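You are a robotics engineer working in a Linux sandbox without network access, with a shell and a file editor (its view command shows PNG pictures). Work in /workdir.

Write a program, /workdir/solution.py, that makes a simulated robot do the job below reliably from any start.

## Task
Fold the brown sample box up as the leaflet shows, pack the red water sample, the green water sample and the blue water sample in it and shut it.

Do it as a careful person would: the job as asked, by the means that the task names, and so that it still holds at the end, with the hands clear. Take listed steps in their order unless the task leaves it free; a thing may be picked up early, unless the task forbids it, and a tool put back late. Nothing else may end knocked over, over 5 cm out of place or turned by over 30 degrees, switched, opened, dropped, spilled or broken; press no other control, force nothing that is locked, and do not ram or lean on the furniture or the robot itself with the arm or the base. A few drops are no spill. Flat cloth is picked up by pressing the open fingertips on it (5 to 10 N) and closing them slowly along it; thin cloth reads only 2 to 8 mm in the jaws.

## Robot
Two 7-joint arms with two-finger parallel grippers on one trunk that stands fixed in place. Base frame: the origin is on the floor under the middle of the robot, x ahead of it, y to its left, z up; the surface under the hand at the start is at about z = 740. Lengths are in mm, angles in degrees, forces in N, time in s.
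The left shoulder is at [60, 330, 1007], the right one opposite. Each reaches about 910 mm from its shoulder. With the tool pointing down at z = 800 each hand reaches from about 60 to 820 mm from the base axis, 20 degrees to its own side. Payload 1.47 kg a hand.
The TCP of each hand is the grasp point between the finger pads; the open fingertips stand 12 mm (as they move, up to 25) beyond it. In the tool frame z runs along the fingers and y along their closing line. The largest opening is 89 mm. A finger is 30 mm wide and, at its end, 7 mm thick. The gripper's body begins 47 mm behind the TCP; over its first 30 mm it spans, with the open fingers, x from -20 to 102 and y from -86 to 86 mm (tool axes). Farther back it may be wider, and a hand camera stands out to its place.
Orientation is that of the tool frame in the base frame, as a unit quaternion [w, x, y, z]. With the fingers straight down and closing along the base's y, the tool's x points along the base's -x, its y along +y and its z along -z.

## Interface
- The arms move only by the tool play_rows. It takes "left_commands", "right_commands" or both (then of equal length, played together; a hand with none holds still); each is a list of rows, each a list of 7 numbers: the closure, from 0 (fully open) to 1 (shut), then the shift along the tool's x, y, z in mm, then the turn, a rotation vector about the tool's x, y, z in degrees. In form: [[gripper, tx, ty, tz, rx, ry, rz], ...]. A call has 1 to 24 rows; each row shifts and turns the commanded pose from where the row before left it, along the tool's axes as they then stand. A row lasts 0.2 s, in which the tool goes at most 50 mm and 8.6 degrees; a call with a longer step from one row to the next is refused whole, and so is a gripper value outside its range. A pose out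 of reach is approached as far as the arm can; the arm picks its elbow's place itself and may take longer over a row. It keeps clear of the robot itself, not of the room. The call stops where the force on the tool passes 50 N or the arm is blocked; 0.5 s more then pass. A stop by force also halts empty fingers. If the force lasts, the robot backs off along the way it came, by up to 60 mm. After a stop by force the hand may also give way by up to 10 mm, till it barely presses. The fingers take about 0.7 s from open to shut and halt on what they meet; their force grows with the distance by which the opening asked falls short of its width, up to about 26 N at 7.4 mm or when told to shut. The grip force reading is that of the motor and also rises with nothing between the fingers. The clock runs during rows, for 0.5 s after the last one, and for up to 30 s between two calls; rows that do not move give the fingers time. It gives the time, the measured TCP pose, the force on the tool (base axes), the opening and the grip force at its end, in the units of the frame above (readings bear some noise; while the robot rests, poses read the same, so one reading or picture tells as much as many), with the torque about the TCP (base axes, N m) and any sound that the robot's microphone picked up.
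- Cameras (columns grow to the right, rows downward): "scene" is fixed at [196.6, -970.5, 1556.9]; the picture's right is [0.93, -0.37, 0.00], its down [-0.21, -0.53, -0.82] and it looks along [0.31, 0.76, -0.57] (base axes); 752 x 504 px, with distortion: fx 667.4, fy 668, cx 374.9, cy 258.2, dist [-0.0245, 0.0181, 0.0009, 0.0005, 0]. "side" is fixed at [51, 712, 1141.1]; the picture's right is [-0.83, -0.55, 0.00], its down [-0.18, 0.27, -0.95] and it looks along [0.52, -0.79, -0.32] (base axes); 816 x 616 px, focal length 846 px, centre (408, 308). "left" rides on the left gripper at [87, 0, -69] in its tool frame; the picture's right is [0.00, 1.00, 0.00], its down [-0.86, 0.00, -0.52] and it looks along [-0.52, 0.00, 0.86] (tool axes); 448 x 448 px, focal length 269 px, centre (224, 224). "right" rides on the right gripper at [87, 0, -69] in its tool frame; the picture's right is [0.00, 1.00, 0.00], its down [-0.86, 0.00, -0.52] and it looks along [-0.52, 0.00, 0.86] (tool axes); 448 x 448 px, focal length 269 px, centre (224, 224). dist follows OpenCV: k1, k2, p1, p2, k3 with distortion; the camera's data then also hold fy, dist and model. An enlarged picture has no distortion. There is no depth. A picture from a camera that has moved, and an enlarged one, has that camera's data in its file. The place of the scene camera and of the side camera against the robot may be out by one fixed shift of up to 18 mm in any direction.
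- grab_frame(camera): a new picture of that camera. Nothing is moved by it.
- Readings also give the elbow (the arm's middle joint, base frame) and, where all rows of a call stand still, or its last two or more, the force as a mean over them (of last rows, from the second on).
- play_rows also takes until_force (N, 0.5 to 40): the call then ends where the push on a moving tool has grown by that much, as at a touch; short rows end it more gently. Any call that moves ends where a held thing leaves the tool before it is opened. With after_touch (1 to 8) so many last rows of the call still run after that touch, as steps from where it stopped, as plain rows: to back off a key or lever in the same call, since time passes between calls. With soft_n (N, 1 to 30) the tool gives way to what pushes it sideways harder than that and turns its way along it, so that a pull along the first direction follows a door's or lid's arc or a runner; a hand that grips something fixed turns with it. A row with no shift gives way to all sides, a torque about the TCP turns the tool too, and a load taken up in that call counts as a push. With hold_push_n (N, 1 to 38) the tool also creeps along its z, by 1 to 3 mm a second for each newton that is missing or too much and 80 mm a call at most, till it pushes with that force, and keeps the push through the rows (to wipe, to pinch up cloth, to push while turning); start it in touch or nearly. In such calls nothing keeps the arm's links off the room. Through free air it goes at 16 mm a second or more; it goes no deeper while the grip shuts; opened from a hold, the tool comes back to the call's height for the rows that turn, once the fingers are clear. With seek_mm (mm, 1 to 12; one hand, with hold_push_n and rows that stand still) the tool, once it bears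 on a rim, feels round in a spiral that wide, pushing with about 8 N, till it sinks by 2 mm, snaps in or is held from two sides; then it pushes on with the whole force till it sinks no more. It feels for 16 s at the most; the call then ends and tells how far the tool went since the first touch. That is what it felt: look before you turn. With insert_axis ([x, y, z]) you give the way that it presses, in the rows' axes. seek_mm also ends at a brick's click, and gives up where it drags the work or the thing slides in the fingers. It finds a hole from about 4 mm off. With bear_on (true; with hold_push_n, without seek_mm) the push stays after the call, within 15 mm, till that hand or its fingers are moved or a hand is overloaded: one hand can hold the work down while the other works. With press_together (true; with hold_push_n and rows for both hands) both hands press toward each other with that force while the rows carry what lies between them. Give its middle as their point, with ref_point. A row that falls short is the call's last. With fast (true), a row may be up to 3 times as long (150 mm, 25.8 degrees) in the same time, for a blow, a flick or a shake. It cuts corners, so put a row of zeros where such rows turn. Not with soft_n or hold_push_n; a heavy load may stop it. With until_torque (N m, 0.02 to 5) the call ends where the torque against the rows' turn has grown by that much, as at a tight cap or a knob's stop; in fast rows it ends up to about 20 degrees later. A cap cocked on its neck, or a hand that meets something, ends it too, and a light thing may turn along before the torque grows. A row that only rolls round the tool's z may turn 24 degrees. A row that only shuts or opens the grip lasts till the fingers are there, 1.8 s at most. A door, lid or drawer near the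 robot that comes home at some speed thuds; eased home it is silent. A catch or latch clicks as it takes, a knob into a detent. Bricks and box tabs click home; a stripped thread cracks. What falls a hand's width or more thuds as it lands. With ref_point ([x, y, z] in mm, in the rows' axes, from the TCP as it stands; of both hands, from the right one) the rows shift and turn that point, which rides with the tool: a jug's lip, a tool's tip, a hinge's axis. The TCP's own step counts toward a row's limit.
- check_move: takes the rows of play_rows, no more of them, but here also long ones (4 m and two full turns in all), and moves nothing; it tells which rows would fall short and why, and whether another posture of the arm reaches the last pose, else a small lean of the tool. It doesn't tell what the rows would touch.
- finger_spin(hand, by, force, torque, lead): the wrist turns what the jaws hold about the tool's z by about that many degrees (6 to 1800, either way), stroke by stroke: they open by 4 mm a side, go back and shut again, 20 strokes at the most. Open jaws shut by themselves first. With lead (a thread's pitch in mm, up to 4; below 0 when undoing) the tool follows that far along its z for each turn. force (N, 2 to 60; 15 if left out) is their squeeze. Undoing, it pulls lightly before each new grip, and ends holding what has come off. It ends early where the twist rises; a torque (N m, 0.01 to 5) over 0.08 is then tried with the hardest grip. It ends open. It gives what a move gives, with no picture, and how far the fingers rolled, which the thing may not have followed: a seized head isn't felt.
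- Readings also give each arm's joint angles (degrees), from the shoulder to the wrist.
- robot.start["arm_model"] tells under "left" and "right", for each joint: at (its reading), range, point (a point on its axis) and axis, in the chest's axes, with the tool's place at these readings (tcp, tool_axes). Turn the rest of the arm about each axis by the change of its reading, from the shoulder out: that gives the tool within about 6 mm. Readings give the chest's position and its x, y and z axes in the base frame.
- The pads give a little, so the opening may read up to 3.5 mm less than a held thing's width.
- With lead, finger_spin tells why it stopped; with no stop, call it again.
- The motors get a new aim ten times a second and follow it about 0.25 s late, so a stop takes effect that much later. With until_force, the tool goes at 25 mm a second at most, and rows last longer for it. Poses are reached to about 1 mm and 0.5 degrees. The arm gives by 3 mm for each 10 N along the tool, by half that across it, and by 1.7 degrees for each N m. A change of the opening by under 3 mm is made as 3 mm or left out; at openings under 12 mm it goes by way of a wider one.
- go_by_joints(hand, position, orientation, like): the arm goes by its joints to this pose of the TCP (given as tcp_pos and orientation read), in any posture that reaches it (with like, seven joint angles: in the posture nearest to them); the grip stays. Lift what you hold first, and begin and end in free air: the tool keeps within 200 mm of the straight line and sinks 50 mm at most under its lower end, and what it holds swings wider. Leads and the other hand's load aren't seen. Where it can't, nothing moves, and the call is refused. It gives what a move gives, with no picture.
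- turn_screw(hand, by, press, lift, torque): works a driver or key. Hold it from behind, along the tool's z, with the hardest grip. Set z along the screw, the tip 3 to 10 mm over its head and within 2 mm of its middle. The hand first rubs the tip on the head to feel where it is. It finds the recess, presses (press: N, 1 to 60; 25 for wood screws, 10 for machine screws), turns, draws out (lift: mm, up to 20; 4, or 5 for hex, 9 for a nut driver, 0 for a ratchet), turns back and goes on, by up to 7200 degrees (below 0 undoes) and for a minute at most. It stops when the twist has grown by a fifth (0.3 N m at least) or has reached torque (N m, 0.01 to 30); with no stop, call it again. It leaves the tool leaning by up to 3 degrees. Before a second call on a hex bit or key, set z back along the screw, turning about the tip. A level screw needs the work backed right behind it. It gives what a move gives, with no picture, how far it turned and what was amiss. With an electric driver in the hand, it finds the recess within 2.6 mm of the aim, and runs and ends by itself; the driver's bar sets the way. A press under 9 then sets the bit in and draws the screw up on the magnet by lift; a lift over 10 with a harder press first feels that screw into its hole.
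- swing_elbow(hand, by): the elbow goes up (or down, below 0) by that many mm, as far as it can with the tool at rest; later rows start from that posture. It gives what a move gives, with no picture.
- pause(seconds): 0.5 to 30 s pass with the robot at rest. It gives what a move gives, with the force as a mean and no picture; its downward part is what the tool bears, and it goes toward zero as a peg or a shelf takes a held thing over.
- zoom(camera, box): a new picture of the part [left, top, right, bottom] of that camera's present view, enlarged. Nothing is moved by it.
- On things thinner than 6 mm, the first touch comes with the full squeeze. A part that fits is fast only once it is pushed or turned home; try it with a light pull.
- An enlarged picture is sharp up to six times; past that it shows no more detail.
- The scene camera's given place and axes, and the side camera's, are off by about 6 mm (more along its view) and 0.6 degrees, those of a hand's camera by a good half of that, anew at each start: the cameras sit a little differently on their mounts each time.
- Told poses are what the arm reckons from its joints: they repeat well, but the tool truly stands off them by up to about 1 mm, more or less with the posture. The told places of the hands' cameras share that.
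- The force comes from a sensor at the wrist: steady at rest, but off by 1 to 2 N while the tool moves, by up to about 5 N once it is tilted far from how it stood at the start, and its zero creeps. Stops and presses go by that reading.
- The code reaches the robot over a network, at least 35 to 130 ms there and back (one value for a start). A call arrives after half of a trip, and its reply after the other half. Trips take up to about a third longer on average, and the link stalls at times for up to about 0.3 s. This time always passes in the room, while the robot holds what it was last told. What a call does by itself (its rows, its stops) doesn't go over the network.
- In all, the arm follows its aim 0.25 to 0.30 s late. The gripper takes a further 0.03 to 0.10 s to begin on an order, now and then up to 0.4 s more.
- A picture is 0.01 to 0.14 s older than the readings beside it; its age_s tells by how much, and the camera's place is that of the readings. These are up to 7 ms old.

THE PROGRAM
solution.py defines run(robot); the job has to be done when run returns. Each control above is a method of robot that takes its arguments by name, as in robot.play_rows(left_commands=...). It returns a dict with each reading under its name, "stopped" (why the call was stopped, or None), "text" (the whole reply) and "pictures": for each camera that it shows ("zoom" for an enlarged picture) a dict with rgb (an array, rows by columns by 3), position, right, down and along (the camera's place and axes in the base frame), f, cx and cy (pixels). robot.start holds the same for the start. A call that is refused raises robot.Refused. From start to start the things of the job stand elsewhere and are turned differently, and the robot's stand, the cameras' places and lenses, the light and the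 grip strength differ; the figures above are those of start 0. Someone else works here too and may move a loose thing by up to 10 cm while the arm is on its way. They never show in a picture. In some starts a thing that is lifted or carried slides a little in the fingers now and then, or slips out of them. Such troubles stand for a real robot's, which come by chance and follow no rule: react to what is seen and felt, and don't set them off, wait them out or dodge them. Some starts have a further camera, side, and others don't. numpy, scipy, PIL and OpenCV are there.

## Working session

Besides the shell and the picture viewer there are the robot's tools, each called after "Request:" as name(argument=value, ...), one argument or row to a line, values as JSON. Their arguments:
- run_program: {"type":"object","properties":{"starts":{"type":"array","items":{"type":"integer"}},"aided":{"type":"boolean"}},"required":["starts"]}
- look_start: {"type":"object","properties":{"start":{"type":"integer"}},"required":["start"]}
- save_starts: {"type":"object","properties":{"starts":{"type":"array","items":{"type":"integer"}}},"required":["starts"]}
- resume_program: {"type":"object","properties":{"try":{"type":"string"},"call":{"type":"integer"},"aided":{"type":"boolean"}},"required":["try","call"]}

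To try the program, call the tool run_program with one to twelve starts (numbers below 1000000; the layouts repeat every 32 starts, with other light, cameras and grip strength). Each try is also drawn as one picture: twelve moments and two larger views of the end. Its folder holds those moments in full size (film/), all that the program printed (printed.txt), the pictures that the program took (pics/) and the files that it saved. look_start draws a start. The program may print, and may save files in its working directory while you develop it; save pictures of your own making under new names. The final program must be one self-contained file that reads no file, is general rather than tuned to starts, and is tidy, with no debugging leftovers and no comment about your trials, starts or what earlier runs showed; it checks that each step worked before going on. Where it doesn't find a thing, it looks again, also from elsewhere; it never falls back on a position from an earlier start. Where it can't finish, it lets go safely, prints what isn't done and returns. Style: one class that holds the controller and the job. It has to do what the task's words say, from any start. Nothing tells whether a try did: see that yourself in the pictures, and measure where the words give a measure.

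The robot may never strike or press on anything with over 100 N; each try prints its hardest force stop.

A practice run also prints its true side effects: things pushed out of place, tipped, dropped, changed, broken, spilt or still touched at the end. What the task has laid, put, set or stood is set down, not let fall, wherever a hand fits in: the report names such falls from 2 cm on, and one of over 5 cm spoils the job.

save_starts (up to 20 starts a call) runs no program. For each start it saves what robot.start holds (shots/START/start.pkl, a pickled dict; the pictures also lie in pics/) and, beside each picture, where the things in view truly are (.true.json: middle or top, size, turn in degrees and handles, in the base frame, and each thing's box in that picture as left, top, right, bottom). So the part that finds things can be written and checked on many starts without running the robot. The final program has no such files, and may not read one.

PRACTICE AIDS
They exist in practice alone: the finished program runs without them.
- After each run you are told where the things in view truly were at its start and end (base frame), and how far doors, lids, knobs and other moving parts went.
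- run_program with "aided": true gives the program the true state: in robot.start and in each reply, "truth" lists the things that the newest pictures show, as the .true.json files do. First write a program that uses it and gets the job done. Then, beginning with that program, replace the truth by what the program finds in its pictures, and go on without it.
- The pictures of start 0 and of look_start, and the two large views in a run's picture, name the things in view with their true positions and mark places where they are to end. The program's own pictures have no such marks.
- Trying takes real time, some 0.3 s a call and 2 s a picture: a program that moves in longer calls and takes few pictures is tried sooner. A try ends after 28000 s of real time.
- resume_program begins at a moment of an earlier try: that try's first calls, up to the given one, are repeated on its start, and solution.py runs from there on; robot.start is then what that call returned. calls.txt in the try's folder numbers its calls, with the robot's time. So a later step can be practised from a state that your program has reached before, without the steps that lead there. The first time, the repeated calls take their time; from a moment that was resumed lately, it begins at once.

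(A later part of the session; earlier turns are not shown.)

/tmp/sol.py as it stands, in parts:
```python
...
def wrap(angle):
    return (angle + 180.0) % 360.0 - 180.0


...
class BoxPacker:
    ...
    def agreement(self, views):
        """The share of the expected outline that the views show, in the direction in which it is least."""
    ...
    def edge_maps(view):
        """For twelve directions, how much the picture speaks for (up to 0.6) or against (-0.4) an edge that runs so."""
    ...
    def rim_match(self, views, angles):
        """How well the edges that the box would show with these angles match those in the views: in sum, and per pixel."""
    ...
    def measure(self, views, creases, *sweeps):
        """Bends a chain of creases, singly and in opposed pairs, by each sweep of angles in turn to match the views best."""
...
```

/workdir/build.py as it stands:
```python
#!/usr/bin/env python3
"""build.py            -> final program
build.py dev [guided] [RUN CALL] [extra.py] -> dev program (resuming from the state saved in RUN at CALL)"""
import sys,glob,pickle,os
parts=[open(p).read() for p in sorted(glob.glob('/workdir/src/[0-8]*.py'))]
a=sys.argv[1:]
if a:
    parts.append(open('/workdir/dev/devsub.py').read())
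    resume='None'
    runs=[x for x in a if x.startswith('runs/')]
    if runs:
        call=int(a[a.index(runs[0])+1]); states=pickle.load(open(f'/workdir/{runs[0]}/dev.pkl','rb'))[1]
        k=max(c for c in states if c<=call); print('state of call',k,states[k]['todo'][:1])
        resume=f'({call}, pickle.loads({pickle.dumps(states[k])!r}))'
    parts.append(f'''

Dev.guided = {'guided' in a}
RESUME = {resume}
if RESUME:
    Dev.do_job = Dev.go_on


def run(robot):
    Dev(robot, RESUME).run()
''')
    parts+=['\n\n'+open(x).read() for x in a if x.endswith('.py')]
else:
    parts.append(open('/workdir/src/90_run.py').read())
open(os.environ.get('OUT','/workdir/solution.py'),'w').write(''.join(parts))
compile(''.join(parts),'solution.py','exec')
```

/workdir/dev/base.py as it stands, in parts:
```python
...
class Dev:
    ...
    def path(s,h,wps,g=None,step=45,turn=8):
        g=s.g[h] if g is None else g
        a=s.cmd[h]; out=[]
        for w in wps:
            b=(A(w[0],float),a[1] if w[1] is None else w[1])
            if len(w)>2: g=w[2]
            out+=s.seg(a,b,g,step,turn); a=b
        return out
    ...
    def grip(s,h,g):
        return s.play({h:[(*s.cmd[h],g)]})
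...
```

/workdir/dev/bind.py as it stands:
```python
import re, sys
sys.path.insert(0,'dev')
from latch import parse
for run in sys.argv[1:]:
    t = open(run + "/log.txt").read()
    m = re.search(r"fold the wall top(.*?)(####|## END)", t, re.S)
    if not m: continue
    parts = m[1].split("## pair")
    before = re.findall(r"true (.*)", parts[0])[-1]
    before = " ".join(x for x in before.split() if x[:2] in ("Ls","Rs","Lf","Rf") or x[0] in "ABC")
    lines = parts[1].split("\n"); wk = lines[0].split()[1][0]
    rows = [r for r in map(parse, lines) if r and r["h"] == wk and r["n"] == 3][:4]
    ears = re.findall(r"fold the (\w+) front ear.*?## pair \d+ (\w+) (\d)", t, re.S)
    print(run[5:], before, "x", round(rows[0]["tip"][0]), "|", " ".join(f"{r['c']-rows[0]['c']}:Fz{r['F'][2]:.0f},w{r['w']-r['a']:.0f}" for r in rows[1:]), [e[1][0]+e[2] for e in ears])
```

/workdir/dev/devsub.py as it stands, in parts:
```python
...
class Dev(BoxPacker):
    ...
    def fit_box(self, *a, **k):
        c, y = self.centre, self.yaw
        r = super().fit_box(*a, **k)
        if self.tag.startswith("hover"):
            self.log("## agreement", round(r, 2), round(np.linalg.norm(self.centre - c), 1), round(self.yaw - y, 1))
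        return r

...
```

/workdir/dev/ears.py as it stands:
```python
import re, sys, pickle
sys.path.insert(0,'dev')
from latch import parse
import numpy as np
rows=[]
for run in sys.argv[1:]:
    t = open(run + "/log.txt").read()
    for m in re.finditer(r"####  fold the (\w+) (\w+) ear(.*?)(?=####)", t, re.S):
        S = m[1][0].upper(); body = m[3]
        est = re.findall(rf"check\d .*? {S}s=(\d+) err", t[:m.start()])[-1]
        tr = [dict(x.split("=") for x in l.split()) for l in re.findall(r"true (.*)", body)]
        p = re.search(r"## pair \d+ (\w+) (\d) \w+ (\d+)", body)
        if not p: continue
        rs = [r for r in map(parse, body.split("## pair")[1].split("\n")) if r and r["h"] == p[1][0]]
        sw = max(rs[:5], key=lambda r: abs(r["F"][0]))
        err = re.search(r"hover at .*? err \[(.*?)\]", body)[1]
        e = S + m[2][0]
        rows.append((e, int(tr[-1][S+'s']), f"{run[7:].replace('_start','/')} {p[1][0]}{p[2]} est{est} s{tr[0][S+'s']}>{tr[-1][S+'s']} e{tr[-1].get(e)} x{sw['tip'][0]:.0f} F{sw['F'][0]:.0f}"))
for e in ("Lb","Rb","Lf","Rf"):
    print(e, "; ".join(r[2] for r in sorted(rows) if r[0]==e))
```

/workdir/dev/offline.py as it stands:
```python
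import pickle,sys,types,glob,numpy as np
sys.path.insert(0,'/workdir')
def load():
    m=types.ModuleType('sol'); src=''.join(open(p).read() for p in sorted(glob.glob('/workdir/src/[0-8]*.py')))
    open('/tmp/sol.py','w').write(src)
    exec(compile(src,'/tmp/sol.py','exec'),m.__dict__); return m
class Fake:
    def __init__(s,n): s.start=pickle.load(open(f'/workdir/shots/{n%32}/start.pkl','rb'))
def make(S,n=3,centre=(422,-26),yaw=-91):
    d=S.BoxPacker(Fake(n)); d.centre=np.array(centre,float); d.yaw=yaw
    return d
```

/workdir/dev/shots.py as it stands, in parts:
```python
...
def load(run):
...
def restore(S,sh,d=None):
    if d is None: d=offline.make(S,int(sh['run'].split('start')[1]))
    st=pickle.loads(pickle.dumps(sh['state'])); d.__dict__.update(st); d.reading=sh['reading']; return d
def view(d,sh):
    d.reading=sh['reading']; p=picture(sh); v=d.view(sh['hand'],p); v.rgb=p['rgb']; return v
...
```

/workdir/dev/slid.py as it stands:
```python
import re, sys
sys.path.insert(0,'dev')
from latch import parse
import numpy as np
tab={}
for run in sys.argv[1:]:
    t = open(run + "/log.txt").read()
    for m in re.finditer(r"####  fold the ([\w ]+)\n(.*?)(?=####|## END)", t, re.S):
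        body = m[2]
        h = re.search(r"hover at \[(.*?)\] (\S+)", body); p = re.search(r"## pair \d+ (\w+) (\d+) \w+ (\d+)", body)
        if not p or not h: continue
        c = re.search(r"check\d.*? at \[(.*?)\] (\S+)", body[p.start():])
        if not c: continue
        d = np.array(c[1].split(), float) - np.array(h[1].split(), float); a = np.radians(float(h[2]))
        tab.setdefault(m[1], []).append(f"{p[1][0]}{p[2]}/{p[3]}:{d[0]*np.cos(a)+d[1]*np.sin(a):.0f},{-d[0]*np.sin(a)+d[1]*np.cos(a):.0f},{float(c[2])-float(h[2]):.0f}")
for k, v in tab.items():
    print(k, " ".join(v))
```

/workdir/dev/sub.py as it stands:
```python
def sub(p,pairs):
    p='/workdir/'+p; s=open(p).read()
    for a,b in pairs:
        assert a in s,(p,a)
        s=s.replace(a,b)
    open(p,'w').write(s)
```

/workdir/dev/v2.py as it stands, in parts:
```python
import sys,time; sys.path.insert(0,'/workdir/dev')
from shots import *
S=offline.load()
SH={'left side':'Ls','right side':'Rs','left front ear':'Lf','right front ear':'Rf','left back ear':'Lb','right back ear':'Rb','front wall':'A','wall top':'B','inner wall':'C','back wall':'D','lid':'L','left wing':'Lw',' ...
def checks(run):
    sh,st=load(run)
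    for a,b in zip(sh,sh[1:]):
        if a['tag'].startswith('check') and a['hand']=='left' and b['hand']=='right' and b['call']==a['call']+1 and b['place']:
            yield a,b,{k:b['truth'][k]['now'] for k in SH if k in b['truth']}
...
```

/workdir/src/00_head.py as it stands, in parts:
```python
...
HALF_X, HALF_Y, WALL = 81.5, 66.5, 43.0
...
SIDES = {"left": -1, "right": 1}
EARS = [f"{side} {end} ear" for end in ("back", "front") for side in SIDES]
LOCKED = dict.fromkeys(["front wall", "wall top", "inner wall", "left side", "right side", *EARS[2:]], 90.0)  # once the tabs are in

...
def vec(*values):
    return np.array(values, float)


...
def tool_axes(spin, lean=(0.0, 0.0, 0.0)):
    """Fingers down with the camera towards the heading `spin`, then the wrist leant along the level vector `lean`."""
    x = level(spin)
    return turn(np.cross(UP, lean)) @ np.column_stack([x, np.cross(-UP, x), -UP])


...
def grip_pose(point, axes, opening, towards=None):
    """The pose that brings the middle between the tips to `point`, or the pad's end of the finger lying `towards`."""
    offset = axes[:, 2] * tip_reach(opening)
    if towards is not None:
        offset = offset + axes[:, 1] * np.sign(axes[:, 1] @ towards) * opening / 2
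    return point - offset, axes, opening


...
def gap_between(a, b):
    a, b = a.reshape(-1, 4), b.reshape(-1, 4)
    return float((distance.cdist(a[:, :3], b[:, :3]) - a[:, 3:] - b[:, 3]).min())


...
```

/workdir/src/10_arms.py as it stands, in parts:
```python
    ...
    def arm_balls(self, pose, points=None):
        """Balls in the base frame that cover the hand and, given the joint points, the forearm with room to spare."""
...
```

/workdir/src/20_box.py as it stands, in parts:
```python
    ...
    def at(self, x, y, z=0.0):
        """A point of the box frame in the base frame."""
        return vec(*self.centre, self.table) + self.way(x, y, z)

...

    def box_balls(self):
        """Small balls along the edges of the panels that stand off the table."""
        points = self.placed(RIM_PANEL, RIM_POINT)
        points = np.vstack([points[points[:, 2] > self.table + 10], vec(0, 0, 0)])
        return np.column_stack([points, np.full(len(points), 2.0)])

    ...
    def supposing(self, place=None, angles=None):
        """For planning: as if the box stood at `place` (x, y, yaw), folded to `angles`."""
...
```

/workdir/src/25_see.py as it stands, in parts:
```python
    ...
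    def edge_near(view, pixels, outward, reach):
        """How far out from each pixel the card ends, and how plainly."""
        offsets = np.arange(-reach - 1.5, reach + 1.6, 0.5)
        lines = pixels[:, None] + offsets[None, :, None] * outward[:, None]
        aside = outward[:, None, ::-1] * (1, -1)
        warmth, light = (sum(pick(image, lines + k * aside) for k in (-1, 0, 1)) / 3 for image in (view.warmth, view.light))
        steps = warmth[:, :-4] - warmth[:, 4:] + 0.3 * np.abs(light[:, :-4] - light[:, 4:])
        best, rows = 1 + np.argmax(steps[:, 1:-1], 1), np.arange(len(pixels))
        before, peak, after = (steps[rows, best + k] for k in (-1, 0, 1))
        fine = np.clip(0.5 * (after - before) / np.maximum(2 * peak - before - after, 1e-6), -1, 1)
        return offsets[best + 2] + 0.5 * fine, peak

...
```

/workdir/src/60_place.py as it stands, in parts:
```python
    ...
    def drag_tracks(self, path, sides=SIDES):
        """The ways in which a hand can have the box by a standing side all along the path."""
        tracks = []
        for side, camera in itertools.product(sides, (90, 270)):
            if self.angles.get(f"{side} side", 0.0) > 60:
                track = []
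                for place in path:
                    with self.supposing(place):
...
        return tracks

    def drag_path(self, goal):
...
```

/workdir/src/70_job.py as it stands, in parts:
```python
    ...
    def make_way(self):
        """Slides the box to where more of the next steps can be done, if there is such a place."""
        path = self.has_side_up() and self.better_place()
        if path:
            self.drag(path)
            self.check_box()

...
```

```bash
cd /workdir && cat dev/v2.py | head -30; cat dev/shots.py; cat > /tmp/t1.py <<'E'
import sys; sys.path.insert(0,'/workdir/dev')
from v2 import *
sh,st=load('058_start60')
i=max(k for k,s in enumerate(sh) if s['call']<=410 and s['hand']=='right'); a,b=sh[i-1],sh[i]
d=restore(S,a); V=[view(d,x) for x in (a,b)]
for v in V: v.edges=d.edge_maps(v)
def show(t): print(t,(d.centre-b['place'][0]).round(1),round(S.wrap(d.yaw-b['place'][1]),1),{SH[k]:round(x) for k,x in d.angles.items() if k not in S.LOCKED},np.round(d.rim_match(V,{}),2),round(d.agreement(V),2))
start=d.centre,d.yaw,d.angles
for g in ({'back wall':49,'lid':23},{'back wall':0,'lid':0}):
    d.centre,d.yaw,d.angles=*start[:2],{**start[2],**g}; show('start')
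    d.fit_box(V); show('fit'); d.measure(V,list(g),range(-120,121,5),range(-10,11,2)); show('meas'); d.fit_box(V); show('fit')
E
OMP_NUM_THREADS=1 python3 /tmp/t1.py
```

```text
import sys,time; sys.path.insert(0,'/workdir/dev')
from shots import *
S=offline.load()
SH={'left side':'Ls','right side':'Rs','left front ear':'Lf','right front ear':'Rf','left back ear':'Lb','right back ear':'Rb','front wall':'A','wall top':'B','inner wall':'C','back wall':'D','lid':'L','left wing':'Lw','right wing':'Rw','flap':'F'}
def checks(run):
    sh,st=load(run)
    for a,b in zip(sh,sh[1:]):
        if a['tag'].startswith('check') and a['hand']=='left' and b['hand']=='right' and b['call']==a['call']+1 and b['place']:
            yield a,b,{k:b['truth'][k]['now'] for k in SH if k in b['truth']}
if __name__=='__main__':
  for run in sys.argv[1:]:
    for a,b,true in checks(run):
        loose=[x for x in a['tag'][6:].split(',') if x]
        if not loose: continue
        d=restore(S,a); V=[view(d,a),view(d,b)]; d.centre,d.yaw=b['place']; d.angles=dict(true); d.fit_box(V)
        t=time.time()
        for v in V: v.edges=d.edge_maps(v)
        t1=time.time()
        k=loose[0]; A=np.arange(-40,141,3.0); sc=np.array([d.rim_match(V,{k:x}) for x in A]); i=sc.argmax()
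        far=np.abs(A-true[k])>15
        print(run,SH[k],f"true {true[k]:.0f} best {A[i]:.0f} margin {sc[~far].max()-sc[far].max():.1f} rival {A[far][sc[far].argmax()]:.0f} t {t1-t:.2f} {time.time()-t1:.2f}")
"""Rebuild views of a dev run offline."""
import sys,pickle,json,os,glob; sys.path.insert(0,'/workdir/dev'); sys.path.insert(0,'/workdir')
import offline, numpy as np, cv2
from scipy.spatial.transform import Rotation
def load(run):
    shots,states=pickle.load(open(f'/workdir/runs/{run}/dev.pkl','rb'))
    files={h:[(p,np.array(json.load(open(p[:-4]+'.json'))['position'])) for p in sorted(glob.glob(f'/workdir/runs/{run}/pics/*_{h}.png'),key=lambda p:int(os.path.basename(p).split('_')[0]))] for h in ('left','right')}
    at={'left':0,'right':0}
    for s in shots:
        h=s['hand']; w,x,y,z=s['reading'][h+'_orientation']; cam=np.array(s['reading'][h+'_tcp_pos'])+Rotation.from_quat([x,y,z,w]).apply([87,0,-69])
        s['run']=run; s['path']=None
        for k in range(at[h],len(files[h])):
            if np.linalg.norm(files[h][k][1]-cam)<3: s['path']=files[h][k][0]; at[h]=k+1; break
    return [s for s in shots if s['path']],states
def picture(sh):
    p=sh['path']; j=json.load(open(p[:-4]+'.json')); j['rgb']=cv2.imread(p)[...,::-1].copy(); return j
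def restore(S,sh,d=None):
    if d is None: d=offline.make(S,int(sh['run'].split('start')[1]))
    st=pickle.loads(pickle.dumps(sh['state'])); d.__dict__.update(st); d.reading=sh['reading']; return d
def view(d,sh):
    d.reading=sh['reading']; p=picture(sh); v=d.view(sh['hand'],p); v.rgb=p['rgb']; return v
def sheet(ims,cols,out='/tmp/m.png'):
    h=max(i.shape[0] for i in ims); w=max(i.shape[1] for i in ims); rows=-(-len(ims)//cols)
    M=np.zeros((rows*h,cols*w,3),np.uint8)
    for k,i in enumerate(ims): M[k//cols*h:k//cols*h+i.shape[0],k%cols*w:k%cols*w+i.shape[1]]=i
    cv2.imwrite(out,M)
start [-2.7  1. ] -0.5 {'Lb': 94, 'Rb': 120, 'Lw': 96, 'Rw': 98, 'F': 53, 'D': 49, 'L': 23} [7.6906e+02 3.9000e-01] 0.75
fit [ 4.9 -3.7] 0.3 {'Lb': 94, 'Rb': 120, 'Lw': 96, 'Rw': 93, 'F': 57, 'D': 59, 'L': 13} [6.7537e+02 3.4000e-01] 0.74
meas [ 4.9 -3.7] 0.3 {'Lb': 94, 'Rb': 120, 'Lw': 96, 'Rw': 93, 'F': 57, 'D': 59, 'L': 13} [6.7537e+02 3.4000e-01] 0.74
fit [ 5.  -3.8] 0.4 {'Lb': 94, 'Rb': 120, 'Lw': 96, 'Rw': 93, 'F': 58, 'D': 59, 'L': 13} [6.7834e+02 3.4000e-01] 0.75
start [-2.7  1. ] -0.5 {'Lb': 94, 'Rb': 120, 'Lw': 96, 'Rw': 98, 'F': 53, 'D': 0, 'L': 0} [2.6449e+02 1.2000e-01] 0.44
fit [ 5.4 -3.4] 0.2 {'Lb': 94, 'Rb': 120, 'Lw': 96, 'Rw': 98, 'F': 53, 'D': 0, 'L': 0} [1.6551e+02 8.0000e-02] 0.49
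meas [ 5.4 -3.4] 0.2 {'Lb': 94, 'Rb': 120, 'Lw': 96, 'Rw': 98, 'F': 53, 'D': 67, 'L': 3} [6.0679e+02 3.0000e-01] 0.45
fit [ 5.9 -3.5] 0.1 {'Lb': 94, 'Rb': 120, 'Lw': 96, 'Rw': 97, 'F': 62, 'D': 66, 'L': 3} [6.1133e+02 3.1000e-01] 0.48
```

```bash
cd /workdir && OMP_NUM_THREADS=1 python3 dev/v7.py 058_start60 410 473
```

```text
410 check back wall,lid start err [-2.7  1. ] -0.5 {'Ls': 90, 'Lb': 94, 'Rb': 120, 'Lf': 90, 'Rf': 90, 'Rs': 90, 'B': 90, 'C': 90, 'A': 90, 'Lw': 96, 'Rw': 98, 'F': 53}
 at start (np.float64(264.4918689772743), np.float64(0.12317234924181027)) 0.43747107655083317
 fit [ 5.4 -3.4] 0.2 0.4943105567620888 (np.float64(165.5100648731624), np.float64(0.07645571000352656))
 true (np.float64(783.7142400159273), np.float64(0.39472930087543234)) 0.6585965689918851
 fit from true [ 5.5 -4. ] 0.4 0.7702519318051793 (np.float64(674.6023494050703), np.float64(0.33962499748998703))
473 check back wall,lid start err [-1.   0.5] 0.2 {'Ls': 90, 'Lb': 94, 'Rb': 121, 'Lf': 90, 'Rf': 90, 'Rs': 90, 'B': 90, 'C': 90, 'A': 90, 'Lw': 96, 'Rw': 66, 'F': 58, 'D': 23, 'L': 75}
 at start (np.float64(798.4514767695958), np.float64(0.371873855408315)) 0.7531823999838588
 fit [-1.3  0.2] 0.2 0.791196952232462 (np.float64(847.0147344068876), np.float64(0.3885007036900729))
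 true (np.float64(887.291658429878), np.float64(0.40627225390015875)) 0.7473307221948151
 fit from true [-1. -0.] 0.3 0.7913664549789762 (np.float64(885.2822062500833), np.float64(0.4074715014158066))
```

View /tmp/m.png

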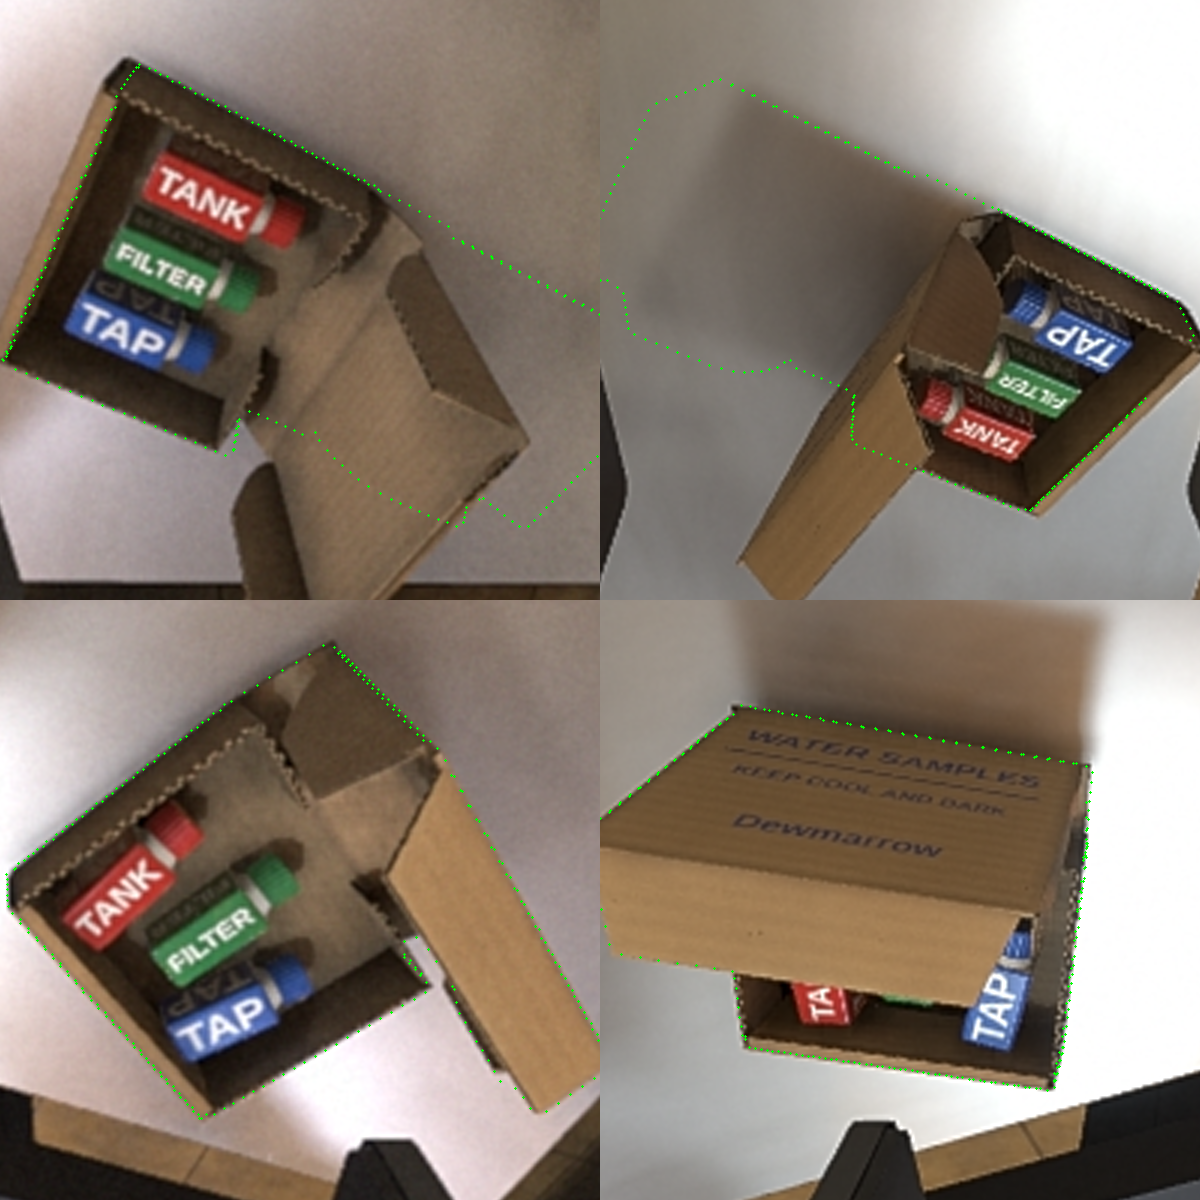

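```bash
cd /workdir && cat dev/offline.py | head -40; cat > dev/v8.py <<'E'
"""Variants of edge_near on recorded checks, starting near the truth."""
import sys,time; sys.path.insert(0,'/workdir/dev')
from v2 import *
pick=S.pick
def make(f):
    def edge_near(view, pixels, outward, reach):
        offsets = np.arange(-reach - 1.5, reach + 1.6, 0.5)
        lines = pixels[:, None] + offsets[None, :, None] * outward[:, None]
        aside = outward[:, None, ::-1] * (1, -1)
        warmth, light = (sum(pick(image, lines + k * aside) for k in (-1, 0, 1)) / 3 for image in (view.warmth, view.light))
        steps = f(warmth[:, :-4] - warmth[:, 4:], light[:, :-4] - light[:, 4:])
        best, rows = 1 + np.argmax(steps[:, 1:-1], 1), np.arange(len(pixels))
        before, peak, after = (steps[rows, best + k] for k in (-1, 0, 1))
        fine = np.clip(0.5 * (after - before) / np.maximum(2 * peak - before - after, 1e-6), -1, 1)
        return offsets[best + 2] + 0.5 * fine, peak
    return staticmethod(edge_near)
VAR={'old':lambda w,l:w+0.3*np.abs(l),
     'tanh':lambda w,l:w+0.12*np.tanh(np.abs(l)/0.4),
     'gate':lambda w,l:w+np.clip(w,0,0.1)*3*np.abs(l),
     'w2':lambda w,l:w+0.1*np.abs(l)}
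res={k:[] for k in VAR}; rng=np.random.default_rng(0)
for run in sys.argv[2:]:
    for a,b,true in checks(run):
        if 'wall top' in a['state']['todo'] and rng.random()>0.35: continue
        d=restore(S,a); d.table=740.0; V=[view(d,a),view(d,b)]
        for v in V: v.edges=d.edge_maps(v)
        sh=rng.normal(0,2,2)
        for k,f in VAR.items():
            type(d).edge_near=make(f)
            d.centre,d.yaw,d.angles=b['place'][0]+sh,b['place'][1],dict(true)
            r=d.fit_box(V)
            res[k].append((run,b['call'],np.linalg.norm(d.centre-b['place'][0]),abs(S.wrap(d.yaw-b['place'][1])),r,d.rim_match(V,{})[1]))
pickle.dump(res,open(sys.argv[1],'wb'))
E
export OMP_NUM_THREADS=1; (time python3 dev/v8.py /tmp/a.pkl 058_start{54,55,56,57,58,59} 057_start{32,45,46}) 2>&1 | grep real & (python3 dev/v8.py /tmp/b.pkl 058_start{60,61,62,63,68,82} 057_start{48,49,51}) ; wait
cat > /tmp/r.py <<'E'
import pickle,numpy as np
A=pickle.load(open('/tmp/a.pkl','rb'));B=pickle.load(open('/tmp/b.pkl','rb'))
for k in A:
    R=A[k]+B[k]; e=np.array([r[2:] for r in R])
    print(k,len(R),e.mean(0).round(2),np.percentile(e[:,0],[50,90,99]).round(1),'agree min',np.sort(e[:,2])[:4].round(2),[(r[0][-2:],r[1],round(r[2],1)) for r in R if r[2]>2.5])
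E
python3 /tmp/r.py
```

```text
import pickle,sys,types,glob,numpy as np
sys.path.insert(0,'/workdir')
def load():
    m=types.ModuleType('sol'); src=''.join(open(p).read() for p in sorted(glob.glob('/workdir/src/[0-8]*.py')))
    open('/tmp/sol.py','w').write(src)
    exec(compile(src,'/tmp/sol.py','exec'),m.__dict__); return m
class Fake:
    def __init__(s,n): s.start=pickle.load(open(f'/workdir/shots/{n%32}/start.pkl','rb'))
def make(S,n=3,centre=(422,-26),yaw=-91):
    d=S.BoxPacker(Fake(n)); d.centre=np.array(centre,float); d.yaw=yaw
    return d
real	1m7.278s
old 245 [0.94 0.22 0.87 0.37] [0.9 1.5 1.8] agree min [0.65 0.66 0.67 0.68] [('60', 410, np.float64(6.8))]
tanh 245 [0.95 0.22 0.89 0.37] [0.9 1.6 1.9] agree min [0.64 0.65 0.68 0.68] []
gate 245 [0.92 0.21 0.86 0.37] [0.9 1.5 1.8] agree min [0.63 0.64 0.67 0.67] []
w2 245 [0.95 0.22 0.88 0.37] [0.9 1.5 1.9] agree min [0.63 0.63 0.67 0.68] []
```

```bash
cd /workdir && python3 - <<'E'
import sys; sys.path.insert(0,'dev')
from sub import sub
sub('src/25_see.py', [('0.3 * np.abs(light[:, :-4] - light[:, 4:])','0.12 * np.tanh(np.abs(light[:, :-4] - light[:, 4:]) / 0.4)')])
sub('src/00_head.py', [('*EARS[2:]]','*EARS]')])
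sub('src/60_place.py', [('''        tracks = []
        for side, camera in itertools.product(sides, (90, 270)):
            if self.angles.get(f"{side} side", 0.0) > 60:
                track = []
                for place in path:
                    with self.supposing(place):
                        track.append(grip_pose(self.at(SIDES[side] * HALF_X, 0, 16), tool_axes(self.yaw + camera), 0.0))
                tracks.append([track[0][:2] + (22.0 if self.packed else 50.0,), *track])
        return tracks
''','''        def grip(side, camera, place, height=16.0, opening=0.0):
            with self.supposing(place):
                return grip_pose(self.at(SIDES[side] * HALF_X, 0, height), tool_axes(self.yaw + camera), 0.0)[:2] + (opening,)

        tracks, lid, opening = [], self.box_balls(over=75.0), 22.0 if self.packed else 50.0
        for side, camera in itertools.product(sides, (90, 270)):
            descent = np.array([self.arm_balls(grip(side, camera, None, height, opening)) for height in range(16, 180, 20)])
            if self.angles.get(f"{side} side", 0.0) > 60 and gap_between(descent, lid) > 4:
                tracks.append([grip(side, camera, path[0], opening=opening), *(grip(side, camera, place) for place in path)])
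        return tracks
''')])
sub('src/20_box.py', [('def box_balls(self):','def box_balls(self, over=10.0):'),('self.table + 10], vec(0, 0, 0)','self.table + over], vec(0, 0, 0)')])
E
cat src/50_samples.py
```

```text
    # ---- The samples. ----

    def loose_samples(self):
        return [colour for colour in SLOTS if colour not in self.packed]

    def sample_balls(self, colours):
        return np.array([(*(self.samples[colour][0] + k * level(self.samples[colour][1])[:2]), self.table + SAMPLE / 2, 16.0)
                         for colour in colours for k in (-23, 0, 23)]).reshape(-1, 4)

    def holding(self, grip, centre, angle, floor=0.0, opening=None):
        """The pose in which the hand has a lying sample in the given grip: (camera's heading from its axis, lean)."""
        camera, lean = grip
        width = SAMPLE_LENGTH if camera % 180 else SAMPLE
        axes = tool_axes(angle + camera, -lean * level(angle + camera))
        depth = (SAMPLE / 2 - max(9.0, 5 + FINGER_HALF * sin(lean))) / cos(lean)
        point = grip_pose(vec(*centre, self.table + floor + SAMPLE / 2) + depth * axes[:, 2], axes, width)[0]
        return point, axes, width if opening is None else min(width + opening, FULL_OPEN)

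    def choose_carry(self, colour, places, cameras):
        """The best hand, grip and jaw opening to take a sample to one of the places (centre, heading, floor), or None."""
        obstacles = np.vstack([self.box_balls(), self.sample_balls(set(SLOTS) - {colour})])
        for gap, margin in ((24.0, 2.5), (12.0, 2.5), (8.0, 6.0)):
            plans = list(itertools.product(itertools.product(cameras, (0, 20, 35)), range(len(places))))
            options = [[self.holding(grip, *self.samples[colour], opening=gap), self.holding(grip, *places[k])]
                       for grip, k in plans]
            choice = self.choose_one(options, [obstacles - (0, 0, 0, margin)],
                                     [0.15 * lean + 4 * (camera % 180 > 0) + 0.2 * k for (camera, lean), k in plans])
            if choice:
                grip, k = plans[choice.index]
                return choice.hand, grip, gap, places[k]
        return None

    def carry(self, colour, places, cameras=SIDE_GRIP):
        """Takes a sample, after a close look at it, and sets it down on one of the places; tells whether it arrived."""
        for _ in range(4):
            plan = self.choose_carry(colour, places, cameras)
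            if plan is None:
                return False
            hand, grip, gap, place = plan
            other = HANDS[hand == "left"]
            centre, angle = self.samples[colour]
            self.travel({hand: self.holding(grip, centre, angle, opening=30.0), other: self.rest_pose(other)}, self.headroom() + 15)
            sighting = self.sight_sample([self.view(hand)], colour)
            if sighting is None:
                self.find_samples([colour])
                continue
            self.samples[colour] = sighting[0], angle + wrap(2 * (sighting[1] - angle)) / 2
            if np.linalg.norm(self.samples[colour][0] - centre) < 12 and abs(self.samples[colour][1] - angle) < 15:
                break
        else:
            raise Trouble(f"the {colour} sample cannot be seen from close by")
        pick, put = self.holding(grip, *self.samples[colour], opening=gap), self.holding(grip, *place, opening=-8.0)
        self.move(hand, [self.raised(pick, self.headroom())])
        self.move(hand, [pick], 15.0)
        self.set_opening(hand, put[2])
        if self.pose(hand)[2] < put[2] + 3:
            raise Trouble(f"the {colour} sample is not between the fingers")
        self.carrier = hand
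        if not self.set_down(hand, put):
            self.set_down(hand, pick[:2] + put[2:])
            raise Trouble(f"something is in the way of the {colour} sample")
        self.samples[colour] = vec(*place[0]), place[1]
        return True

    def set_down(self, hand, pose):
        """Brings what the hand holds to the pose and lets it go on touch; tells whether it got down so far."""
        self.travel({hand: pose}, self.headroom() - 8, gentle=True)
        if self.pose(hand)[2] < pose[2] + 3:
            raise Trouble("the sample has slipped out")
        if not self.touch(hand, pose[0] - self.aim[hand][0] + 12 * UP, 6.0, 10.0):
            self.touch(hand, -16 * UP, 3.0)
        if self.aim[hand][0][2] > pose[0][2] + 25:
            return False
        self.set_opening(hand, pose[2] + 15)
        self.carrier = None
        self.lift_off([hand])
        return True

    def parking_places(self, colour, path):
        """Places on free table to which a hand can take a sample, clear of the box on its path and of the work on it; or None."""
        with self.supposing(path[-1], dict.fromkeys(PANELS, 0.0)):
            elbow_room = [self.at(x, y)[:2] for x in (-165, 165) for y in (-50, 220)] + [self.at(0, y)[:2] for y in (-200, 320)]
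            keep_out = cv2.convexHull(np.float32([*self.outline(), *elbow_room]))[:, 0]
        spots = MAP[::5, ::5].reshape(-1, 2)
        spots = spots[(self.on_table(spots) > 42) & (spots[:, 0] > 230)]
        gaps = distance.cdist(spots, [self.samples[other][0] for other in SLOTS])
        others = np.delete(gaps, list(SLOTS).index(colour), 1).min(1)
        free = (others > 85) & (outside(self.swept(path), spots) > 48) & (self.off_leaflet(self.on_top(spots)) > 60)
        room = np.min([outside(keep_out, spots), others - 50, self.on_table(spots)], 0)
        scores = np.minimum(room, 70) - 0.02 * np.linalg.norm(spots - self.samples[colour][0], axis=1)
        best = []
        for shoulder, limit in itertools.product(SHOULDERS.values(), (620, 700, 780)):
            reach = np.linalg.norm(spots - shoulder, axis=1)
            score = np.where(free & (room > 0) & (260 < reach) & (reach < limit), scores - 0.2 * np.maximum(reach - 660, 0), -np.inf)
            best.append((score.max(), *spots[np.argmax(score)], heading(spots[np.argmax(score)] - shoulder)))
        for score, x, y, bearing in sorted(set(best), reverse=True):
            places = [(vec(x, y), bearing + angle, 0.0) for angle in (0, 180, 90, 270)]
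            if np.isfinite(score) and self.choose_carry(colour, places, ANY_GRIP):
                return places
        return None

    def park(self, colour, path):
        places = self.parking_places(colour, path)
        if not (places and self.carry(colour, places, ANY_GRIP)):
            raise Trouble(f"the {colour} sample cannot be laid aside")

    def can_park(self, colours, path):
        with self.supposing():
            for colour in colours:
                places = self.parking_places(colour, path)
                if places is None:
                    return False
                self.samples[colour] = places[0][:2]
        return True

    def in_slot(self, colour):
        centre, angle = self.samples[colour]
        across, along = turn(-self.yaw * UP)[:2, :2] @ (centre - self.centre)
        return colour not in self.unseen and abs(across - SLOTS[colour]) < 14 and abs(along - 4) < 22 and abs(cos(angle - self.yaw)) < sin(15)

    def pack(self, colour):
        """Lays a sample into its place in the box, lengthwise from front to back."""
        def places():
            return [(self.at(SLOTS[colour], 4)[:2], self.yaw + end, CARD) for end in (90, -90)]

        if not self.carry(colour, places()):
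            self.park(colour, [None])
            if not self.carry(colour, places()):
                raise Trouble(f"the {colour} sample cannot be brought to the box")
```

```bash
cd /workdir && grep -l -E "has been moved|slipped|not between|in the way" runs/05*/log.txt; cat > dev/moved.py <<'E'
import sys,pickle,numpy as np,glob
for run in sys.argv[1:]:
    try: sh,st=pickle.load(open(run+'/dev.pkl','rb'))
    except Exception: continue
    last={}; out=[]
    for s in sh:
        for c in ('red','green','blue','box'):
            if c in s['fresh']:
                p=np.array(s['truth'][c]['centre'][:2])
                if c in last and np.linalg.norm(p-last[c][0])>6 and not (s['tag'].startswith('check') and c=='box') and last[c][2]!='carry '+c and c not in s['state']['packed']:
                    out.append(f"{c} {np.linalg.norm(p-last[c][0]):.0f}mm {last[c][1]}-{s['call']} {s['tag'][:14]}")
                last[c]=p,s['call'],s['tag'] if last.get(c,(0,0,''))[2]!='carry '+c or s['tag'].startswith('check') else 'carry '+c
    if out: print(run[5:],out)
E
python3 dev/moved.py runs/05[2-8]*
```

```text
054_start11 ['blue 16mm 126-137 check left fro']
```

```bash
cd /workdir && export OMP_NUM_THREADS=1; (timeout 500 python3 dev/dry.py 23 28 31 2 2>&1 | tail -8 | cut -c1-260) & (timeout 500 python3 dev/dry.py 3 5 6 8 2>&1 | tail -8 | cut -c1-260); wait
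```

```text
                   ~~~~~~~~~~~~^^^
  File "/tmp/sol.py", line 1688, in fold
    self.square_sides()
    ~~~~~~~~~~~~~~~~~^^
  File "/tmp/sol.py", line 1596, in square_sides
    self.drag(path, [side])
    ~~~~~~~~~^^^^^^^^^^^^^^
TypeError: Dry.drag() takes 2 positional arguments but 3 were given
                   ~~~~~~~~~~~~^^^
  File "/tmp/sol.py", line 1688, in fold
    self.square_sides()
    ~~~~~~~~~~~~~~~~~^^
  File "/tmp/sol.py", line 1596, in square_sides
    self.drag(path, [side])
    ~~~~~~~~~^^^^^^^^^^^^^^
TypeError: Dry.drag() takes 2 positional arguments but 3 were given
```

```bash
cd /workdir && grep -n -A4 "def drag" dev/dry.py; sed -i -E 's/def drag\((\w+), ?path\):/def drag(\1,path,*a):/; s/drag\(path\)/drag(path,*a)/' dev/dry.py; export OMP_NUM_THREADS=1; (timeout 500 python3 dev/dry.py 23 28 31 2 2>&1 | tail -8 | cut -c1-330) & (timeout 500 python3 dev/dry.py 3 5 6 8 2>&1 | tail -8 | cut -c1-330); wait
```

```text
40:    def drag(s,p): super().drag(p); out.append(f"DRAG@{13-len(s.todo)+2}{p[-1].round()}")
41-    def bear_down(s,h,f): super().bear_down(h,f)
42-    def fold(s,n): super().fold(n); M.append(round(s.ease(0)))
43-for n in map(int,sys.argv[1:]):
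44-    r=Robot(n); d=Dry(r); r.init(d); d.__dict__.update(SC[n]); t=time.time(); out=[]; M=[]; d.run(); print(n,' '.join(out).replace('. ',',').replace('.]',']').replace('[ ','[').replace('  ',''),'minM',min(M,default=0),'cpu',round(time.time()-t),flush=True)
                   ~~~~~~~~~~~~^^^
  File "/tmp/sol.py", line 1688, in fold
    self.square_sides()
    ~~~~~~~~~~~~~~~~~^^
  File "/tmp/sol.py", line 1596, in square_sides
    self.drag(path, [side])
    ~~~~~~~~~^^^^^^^^^^^^^^
TypeError: Dry.drag() takes 2 positional arguments but 3 were given
                   ~~~~~~~~~~~~^^^
  File "/tmp/sol.py", line 1688, in fold
    self.square_sides()
    ~~~~~~~~~~~~~~~~~^^
  File "/tmp/sol.py", line 1596, in square_sides
    self.drag(path, [side])
    ~~~~~~~~~^^^^^^^^^^^^^^
TypeError: Dry.drag() takes 2 positional arguments but 3 were given
```

```bash
cd /workdir && sed -i 's/def drag(s,p): super().drag(p); out.append(f"DRAG@{13-len(s.todo)+2}{p\[-1\].round()}")/def drag(s,p,*a): super().drag(p,*a); out.append("sq" if a else f"DRAG@{13-len(s.todo)+2}{p[-1].round()}")/' dev/dry.py; export OMP_NUM_THREADS=1; (timeout 570 python3 dev/dry.py $(seq 0 2 31) > /tmp/d1.txt 2>&1 ) & (timeout 570 python3 dev/dry.py $(seq 1 2 31) > /tmp/d2.txt 2>&1 ); wait; cat /tmp/d1.txt /tmp/d2.txt | grep -v "The box is folded" | cut -c1-170
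```

```text
0 DRAG@2[500,-30, 60] sq sq packr packg packb minM 8 cpu 15
2 DRAG@2[380,60,-150] sq sq packr packg packb minM 9 cpu 20
4 parkb[700,300] parkr[760,200] parkg[780,400] DRAG@2[560,60,-210] sq sq DRAG@11[620, -60,-330] packr packg packb minM 6 cpu 31
6 parkr[560,-360] parkg[680,100] DRAG@2[440, -30,-180] sq sq packr packg packb minM 16 cpu 30
8 parkr[700,240] DRAG@2[470,-60,-60] sq sq DRAG@12[470,-60,-30] packr packg packb minM 6 cpu 47
10 parkr[640,160] DRAG@2[560,-120,60] parkg[720,260] sq sq DRAG@12[560,-150, 0] packr packg packb minM 7 cpu 50
12 parkr[580,-300] DRAG@2[560,60,-210] sq sq packr packg packbFAIL parkb[700,-180] packb minM 7 cpu 24
14 parkr[740,280] parkg[780,120] DRAG@2[560, -30,-240] sq sq DRAG@11[590,30,-210] packr packg packb minM 8 cpu 39
16 DRAG@2[380, 30,-60] parkr[280,-180] sq sq packr packg packb minM 13 cpu 18
18 parkr[720,320] parkg[760,200] parkb[800,420] DRAG@2[560,60,-210] sq sq packr packg packb minM 7 cpu 41
20 parkg[640, 40] DRAG@2[470,-210,-0] sq sq packr packg packb minM 13 cpu 15
22 parkr[700,-240] parkg[600,-340] DRAG@2[470, 0,-180] parkb[660,140] sq sq packr packg packb minM 8 cpu 17
24 parkr[680,300] parkg[620,-320] DRAG@2[560,60,-210] sq sq packr packg packb minM 7 cpu 42
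26 parkr[660,-240] parkg[700,300] DRAG@2[560,60,-210] sq sq DRAG@12[560,60,-180] packr packg packb minM 7 cpu 42
28 DRAG@2[410, -30,-120] sq sq parkg[660,100] packr packg packb minM 10 cpu 16
30 parkg[540,180] DRAG@2[380, -30,-120] parkr[280,200] sq sq packr packg packb minM 10 cpu 18
1 parkg[700,320] parkb[760,200] DRAG@2[560,60,-210] sq sq packr packg packb minM 7 cpu 41
3 DRAG@2[440,-60,-30] parkr[520,300] sq sq packr packg packb minM 11 cpu 17
5 parkr[700,240] parkg[740,360] DRAG@2[530,30,-210] sq sq packr packg packb minM 11 cpu 30
7 parkr[680,240] DRAG@2[470,-60,-60] sq sq DRAG@12[470,-60,-30] packr packg packb minM 6 cpu 57
9 parkr[620,180] parkg[740,280] DRAG@2[560, -60,-150] sq sq DRAG@10[620,60,-210] packr packg packb minM 3 cpu 43
11 parkr[600,-400] DRAG@2[470,-120, -60] sq sq DRAG@12[470,-120, -30] packr packg packb minM 6 cpu 39
13 parkr[540,-360] parkg[580,120] DRAG@2[410,-120, -90] sq sq DRAG@13[410,-120,-120] packr packg packb minM 10 cpu 51
15 parkg[420,260] parkb[620,320] DRAG@2[560,60,-210] sq sq packr packg packb minM 7 cpu 53
17 parkr[320,160] DRAG@2[470,-30,150] sq sq packr packg packb minM 8 cpu 21
19 parkg[620,180] parkr[540,-360] DRAG@2[470, 0,-180] sq sq packr packg packb minM 8 cpu 22
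21 parkg[700,300] DRAG@2[560,60,-210] sq sq parkr[740,-100] packr packg packb minM 7 cpu 22
While trying to pack the red sample: stopped in row 1.
While trying to pack the red sample: stopped in row 1.
While trying to pack the red sample: stopped in row 1.
While trying to pack the red sample: stopped in row 1.
Stopped: could not pack the red sample. Not done: folding the back wall, folding the lid, packing the red sample, packing the green sample, packing the blue sample.
23 parkr[280,280] DRAG@2[380,-60,-30] sq sq minM 9 cpu 16
25 parkg[580,-340] parkb[600,220] DRAG@2[470, 0,-180] sq sq packr packg packb minM 8 cpu 57
27 parkg[540,-360] DRAG@2[470, 0,-180] sq sq packr packg packb minM 8 cpu 29
29 parkr[600,-420] parkg[640,180] DRAG@2[470,-210, 0] sq sq packr packg packb minM 13 cpu 45
```

```bash
cd /workdir; python3 build.py dev
```

```text
(no output)
```

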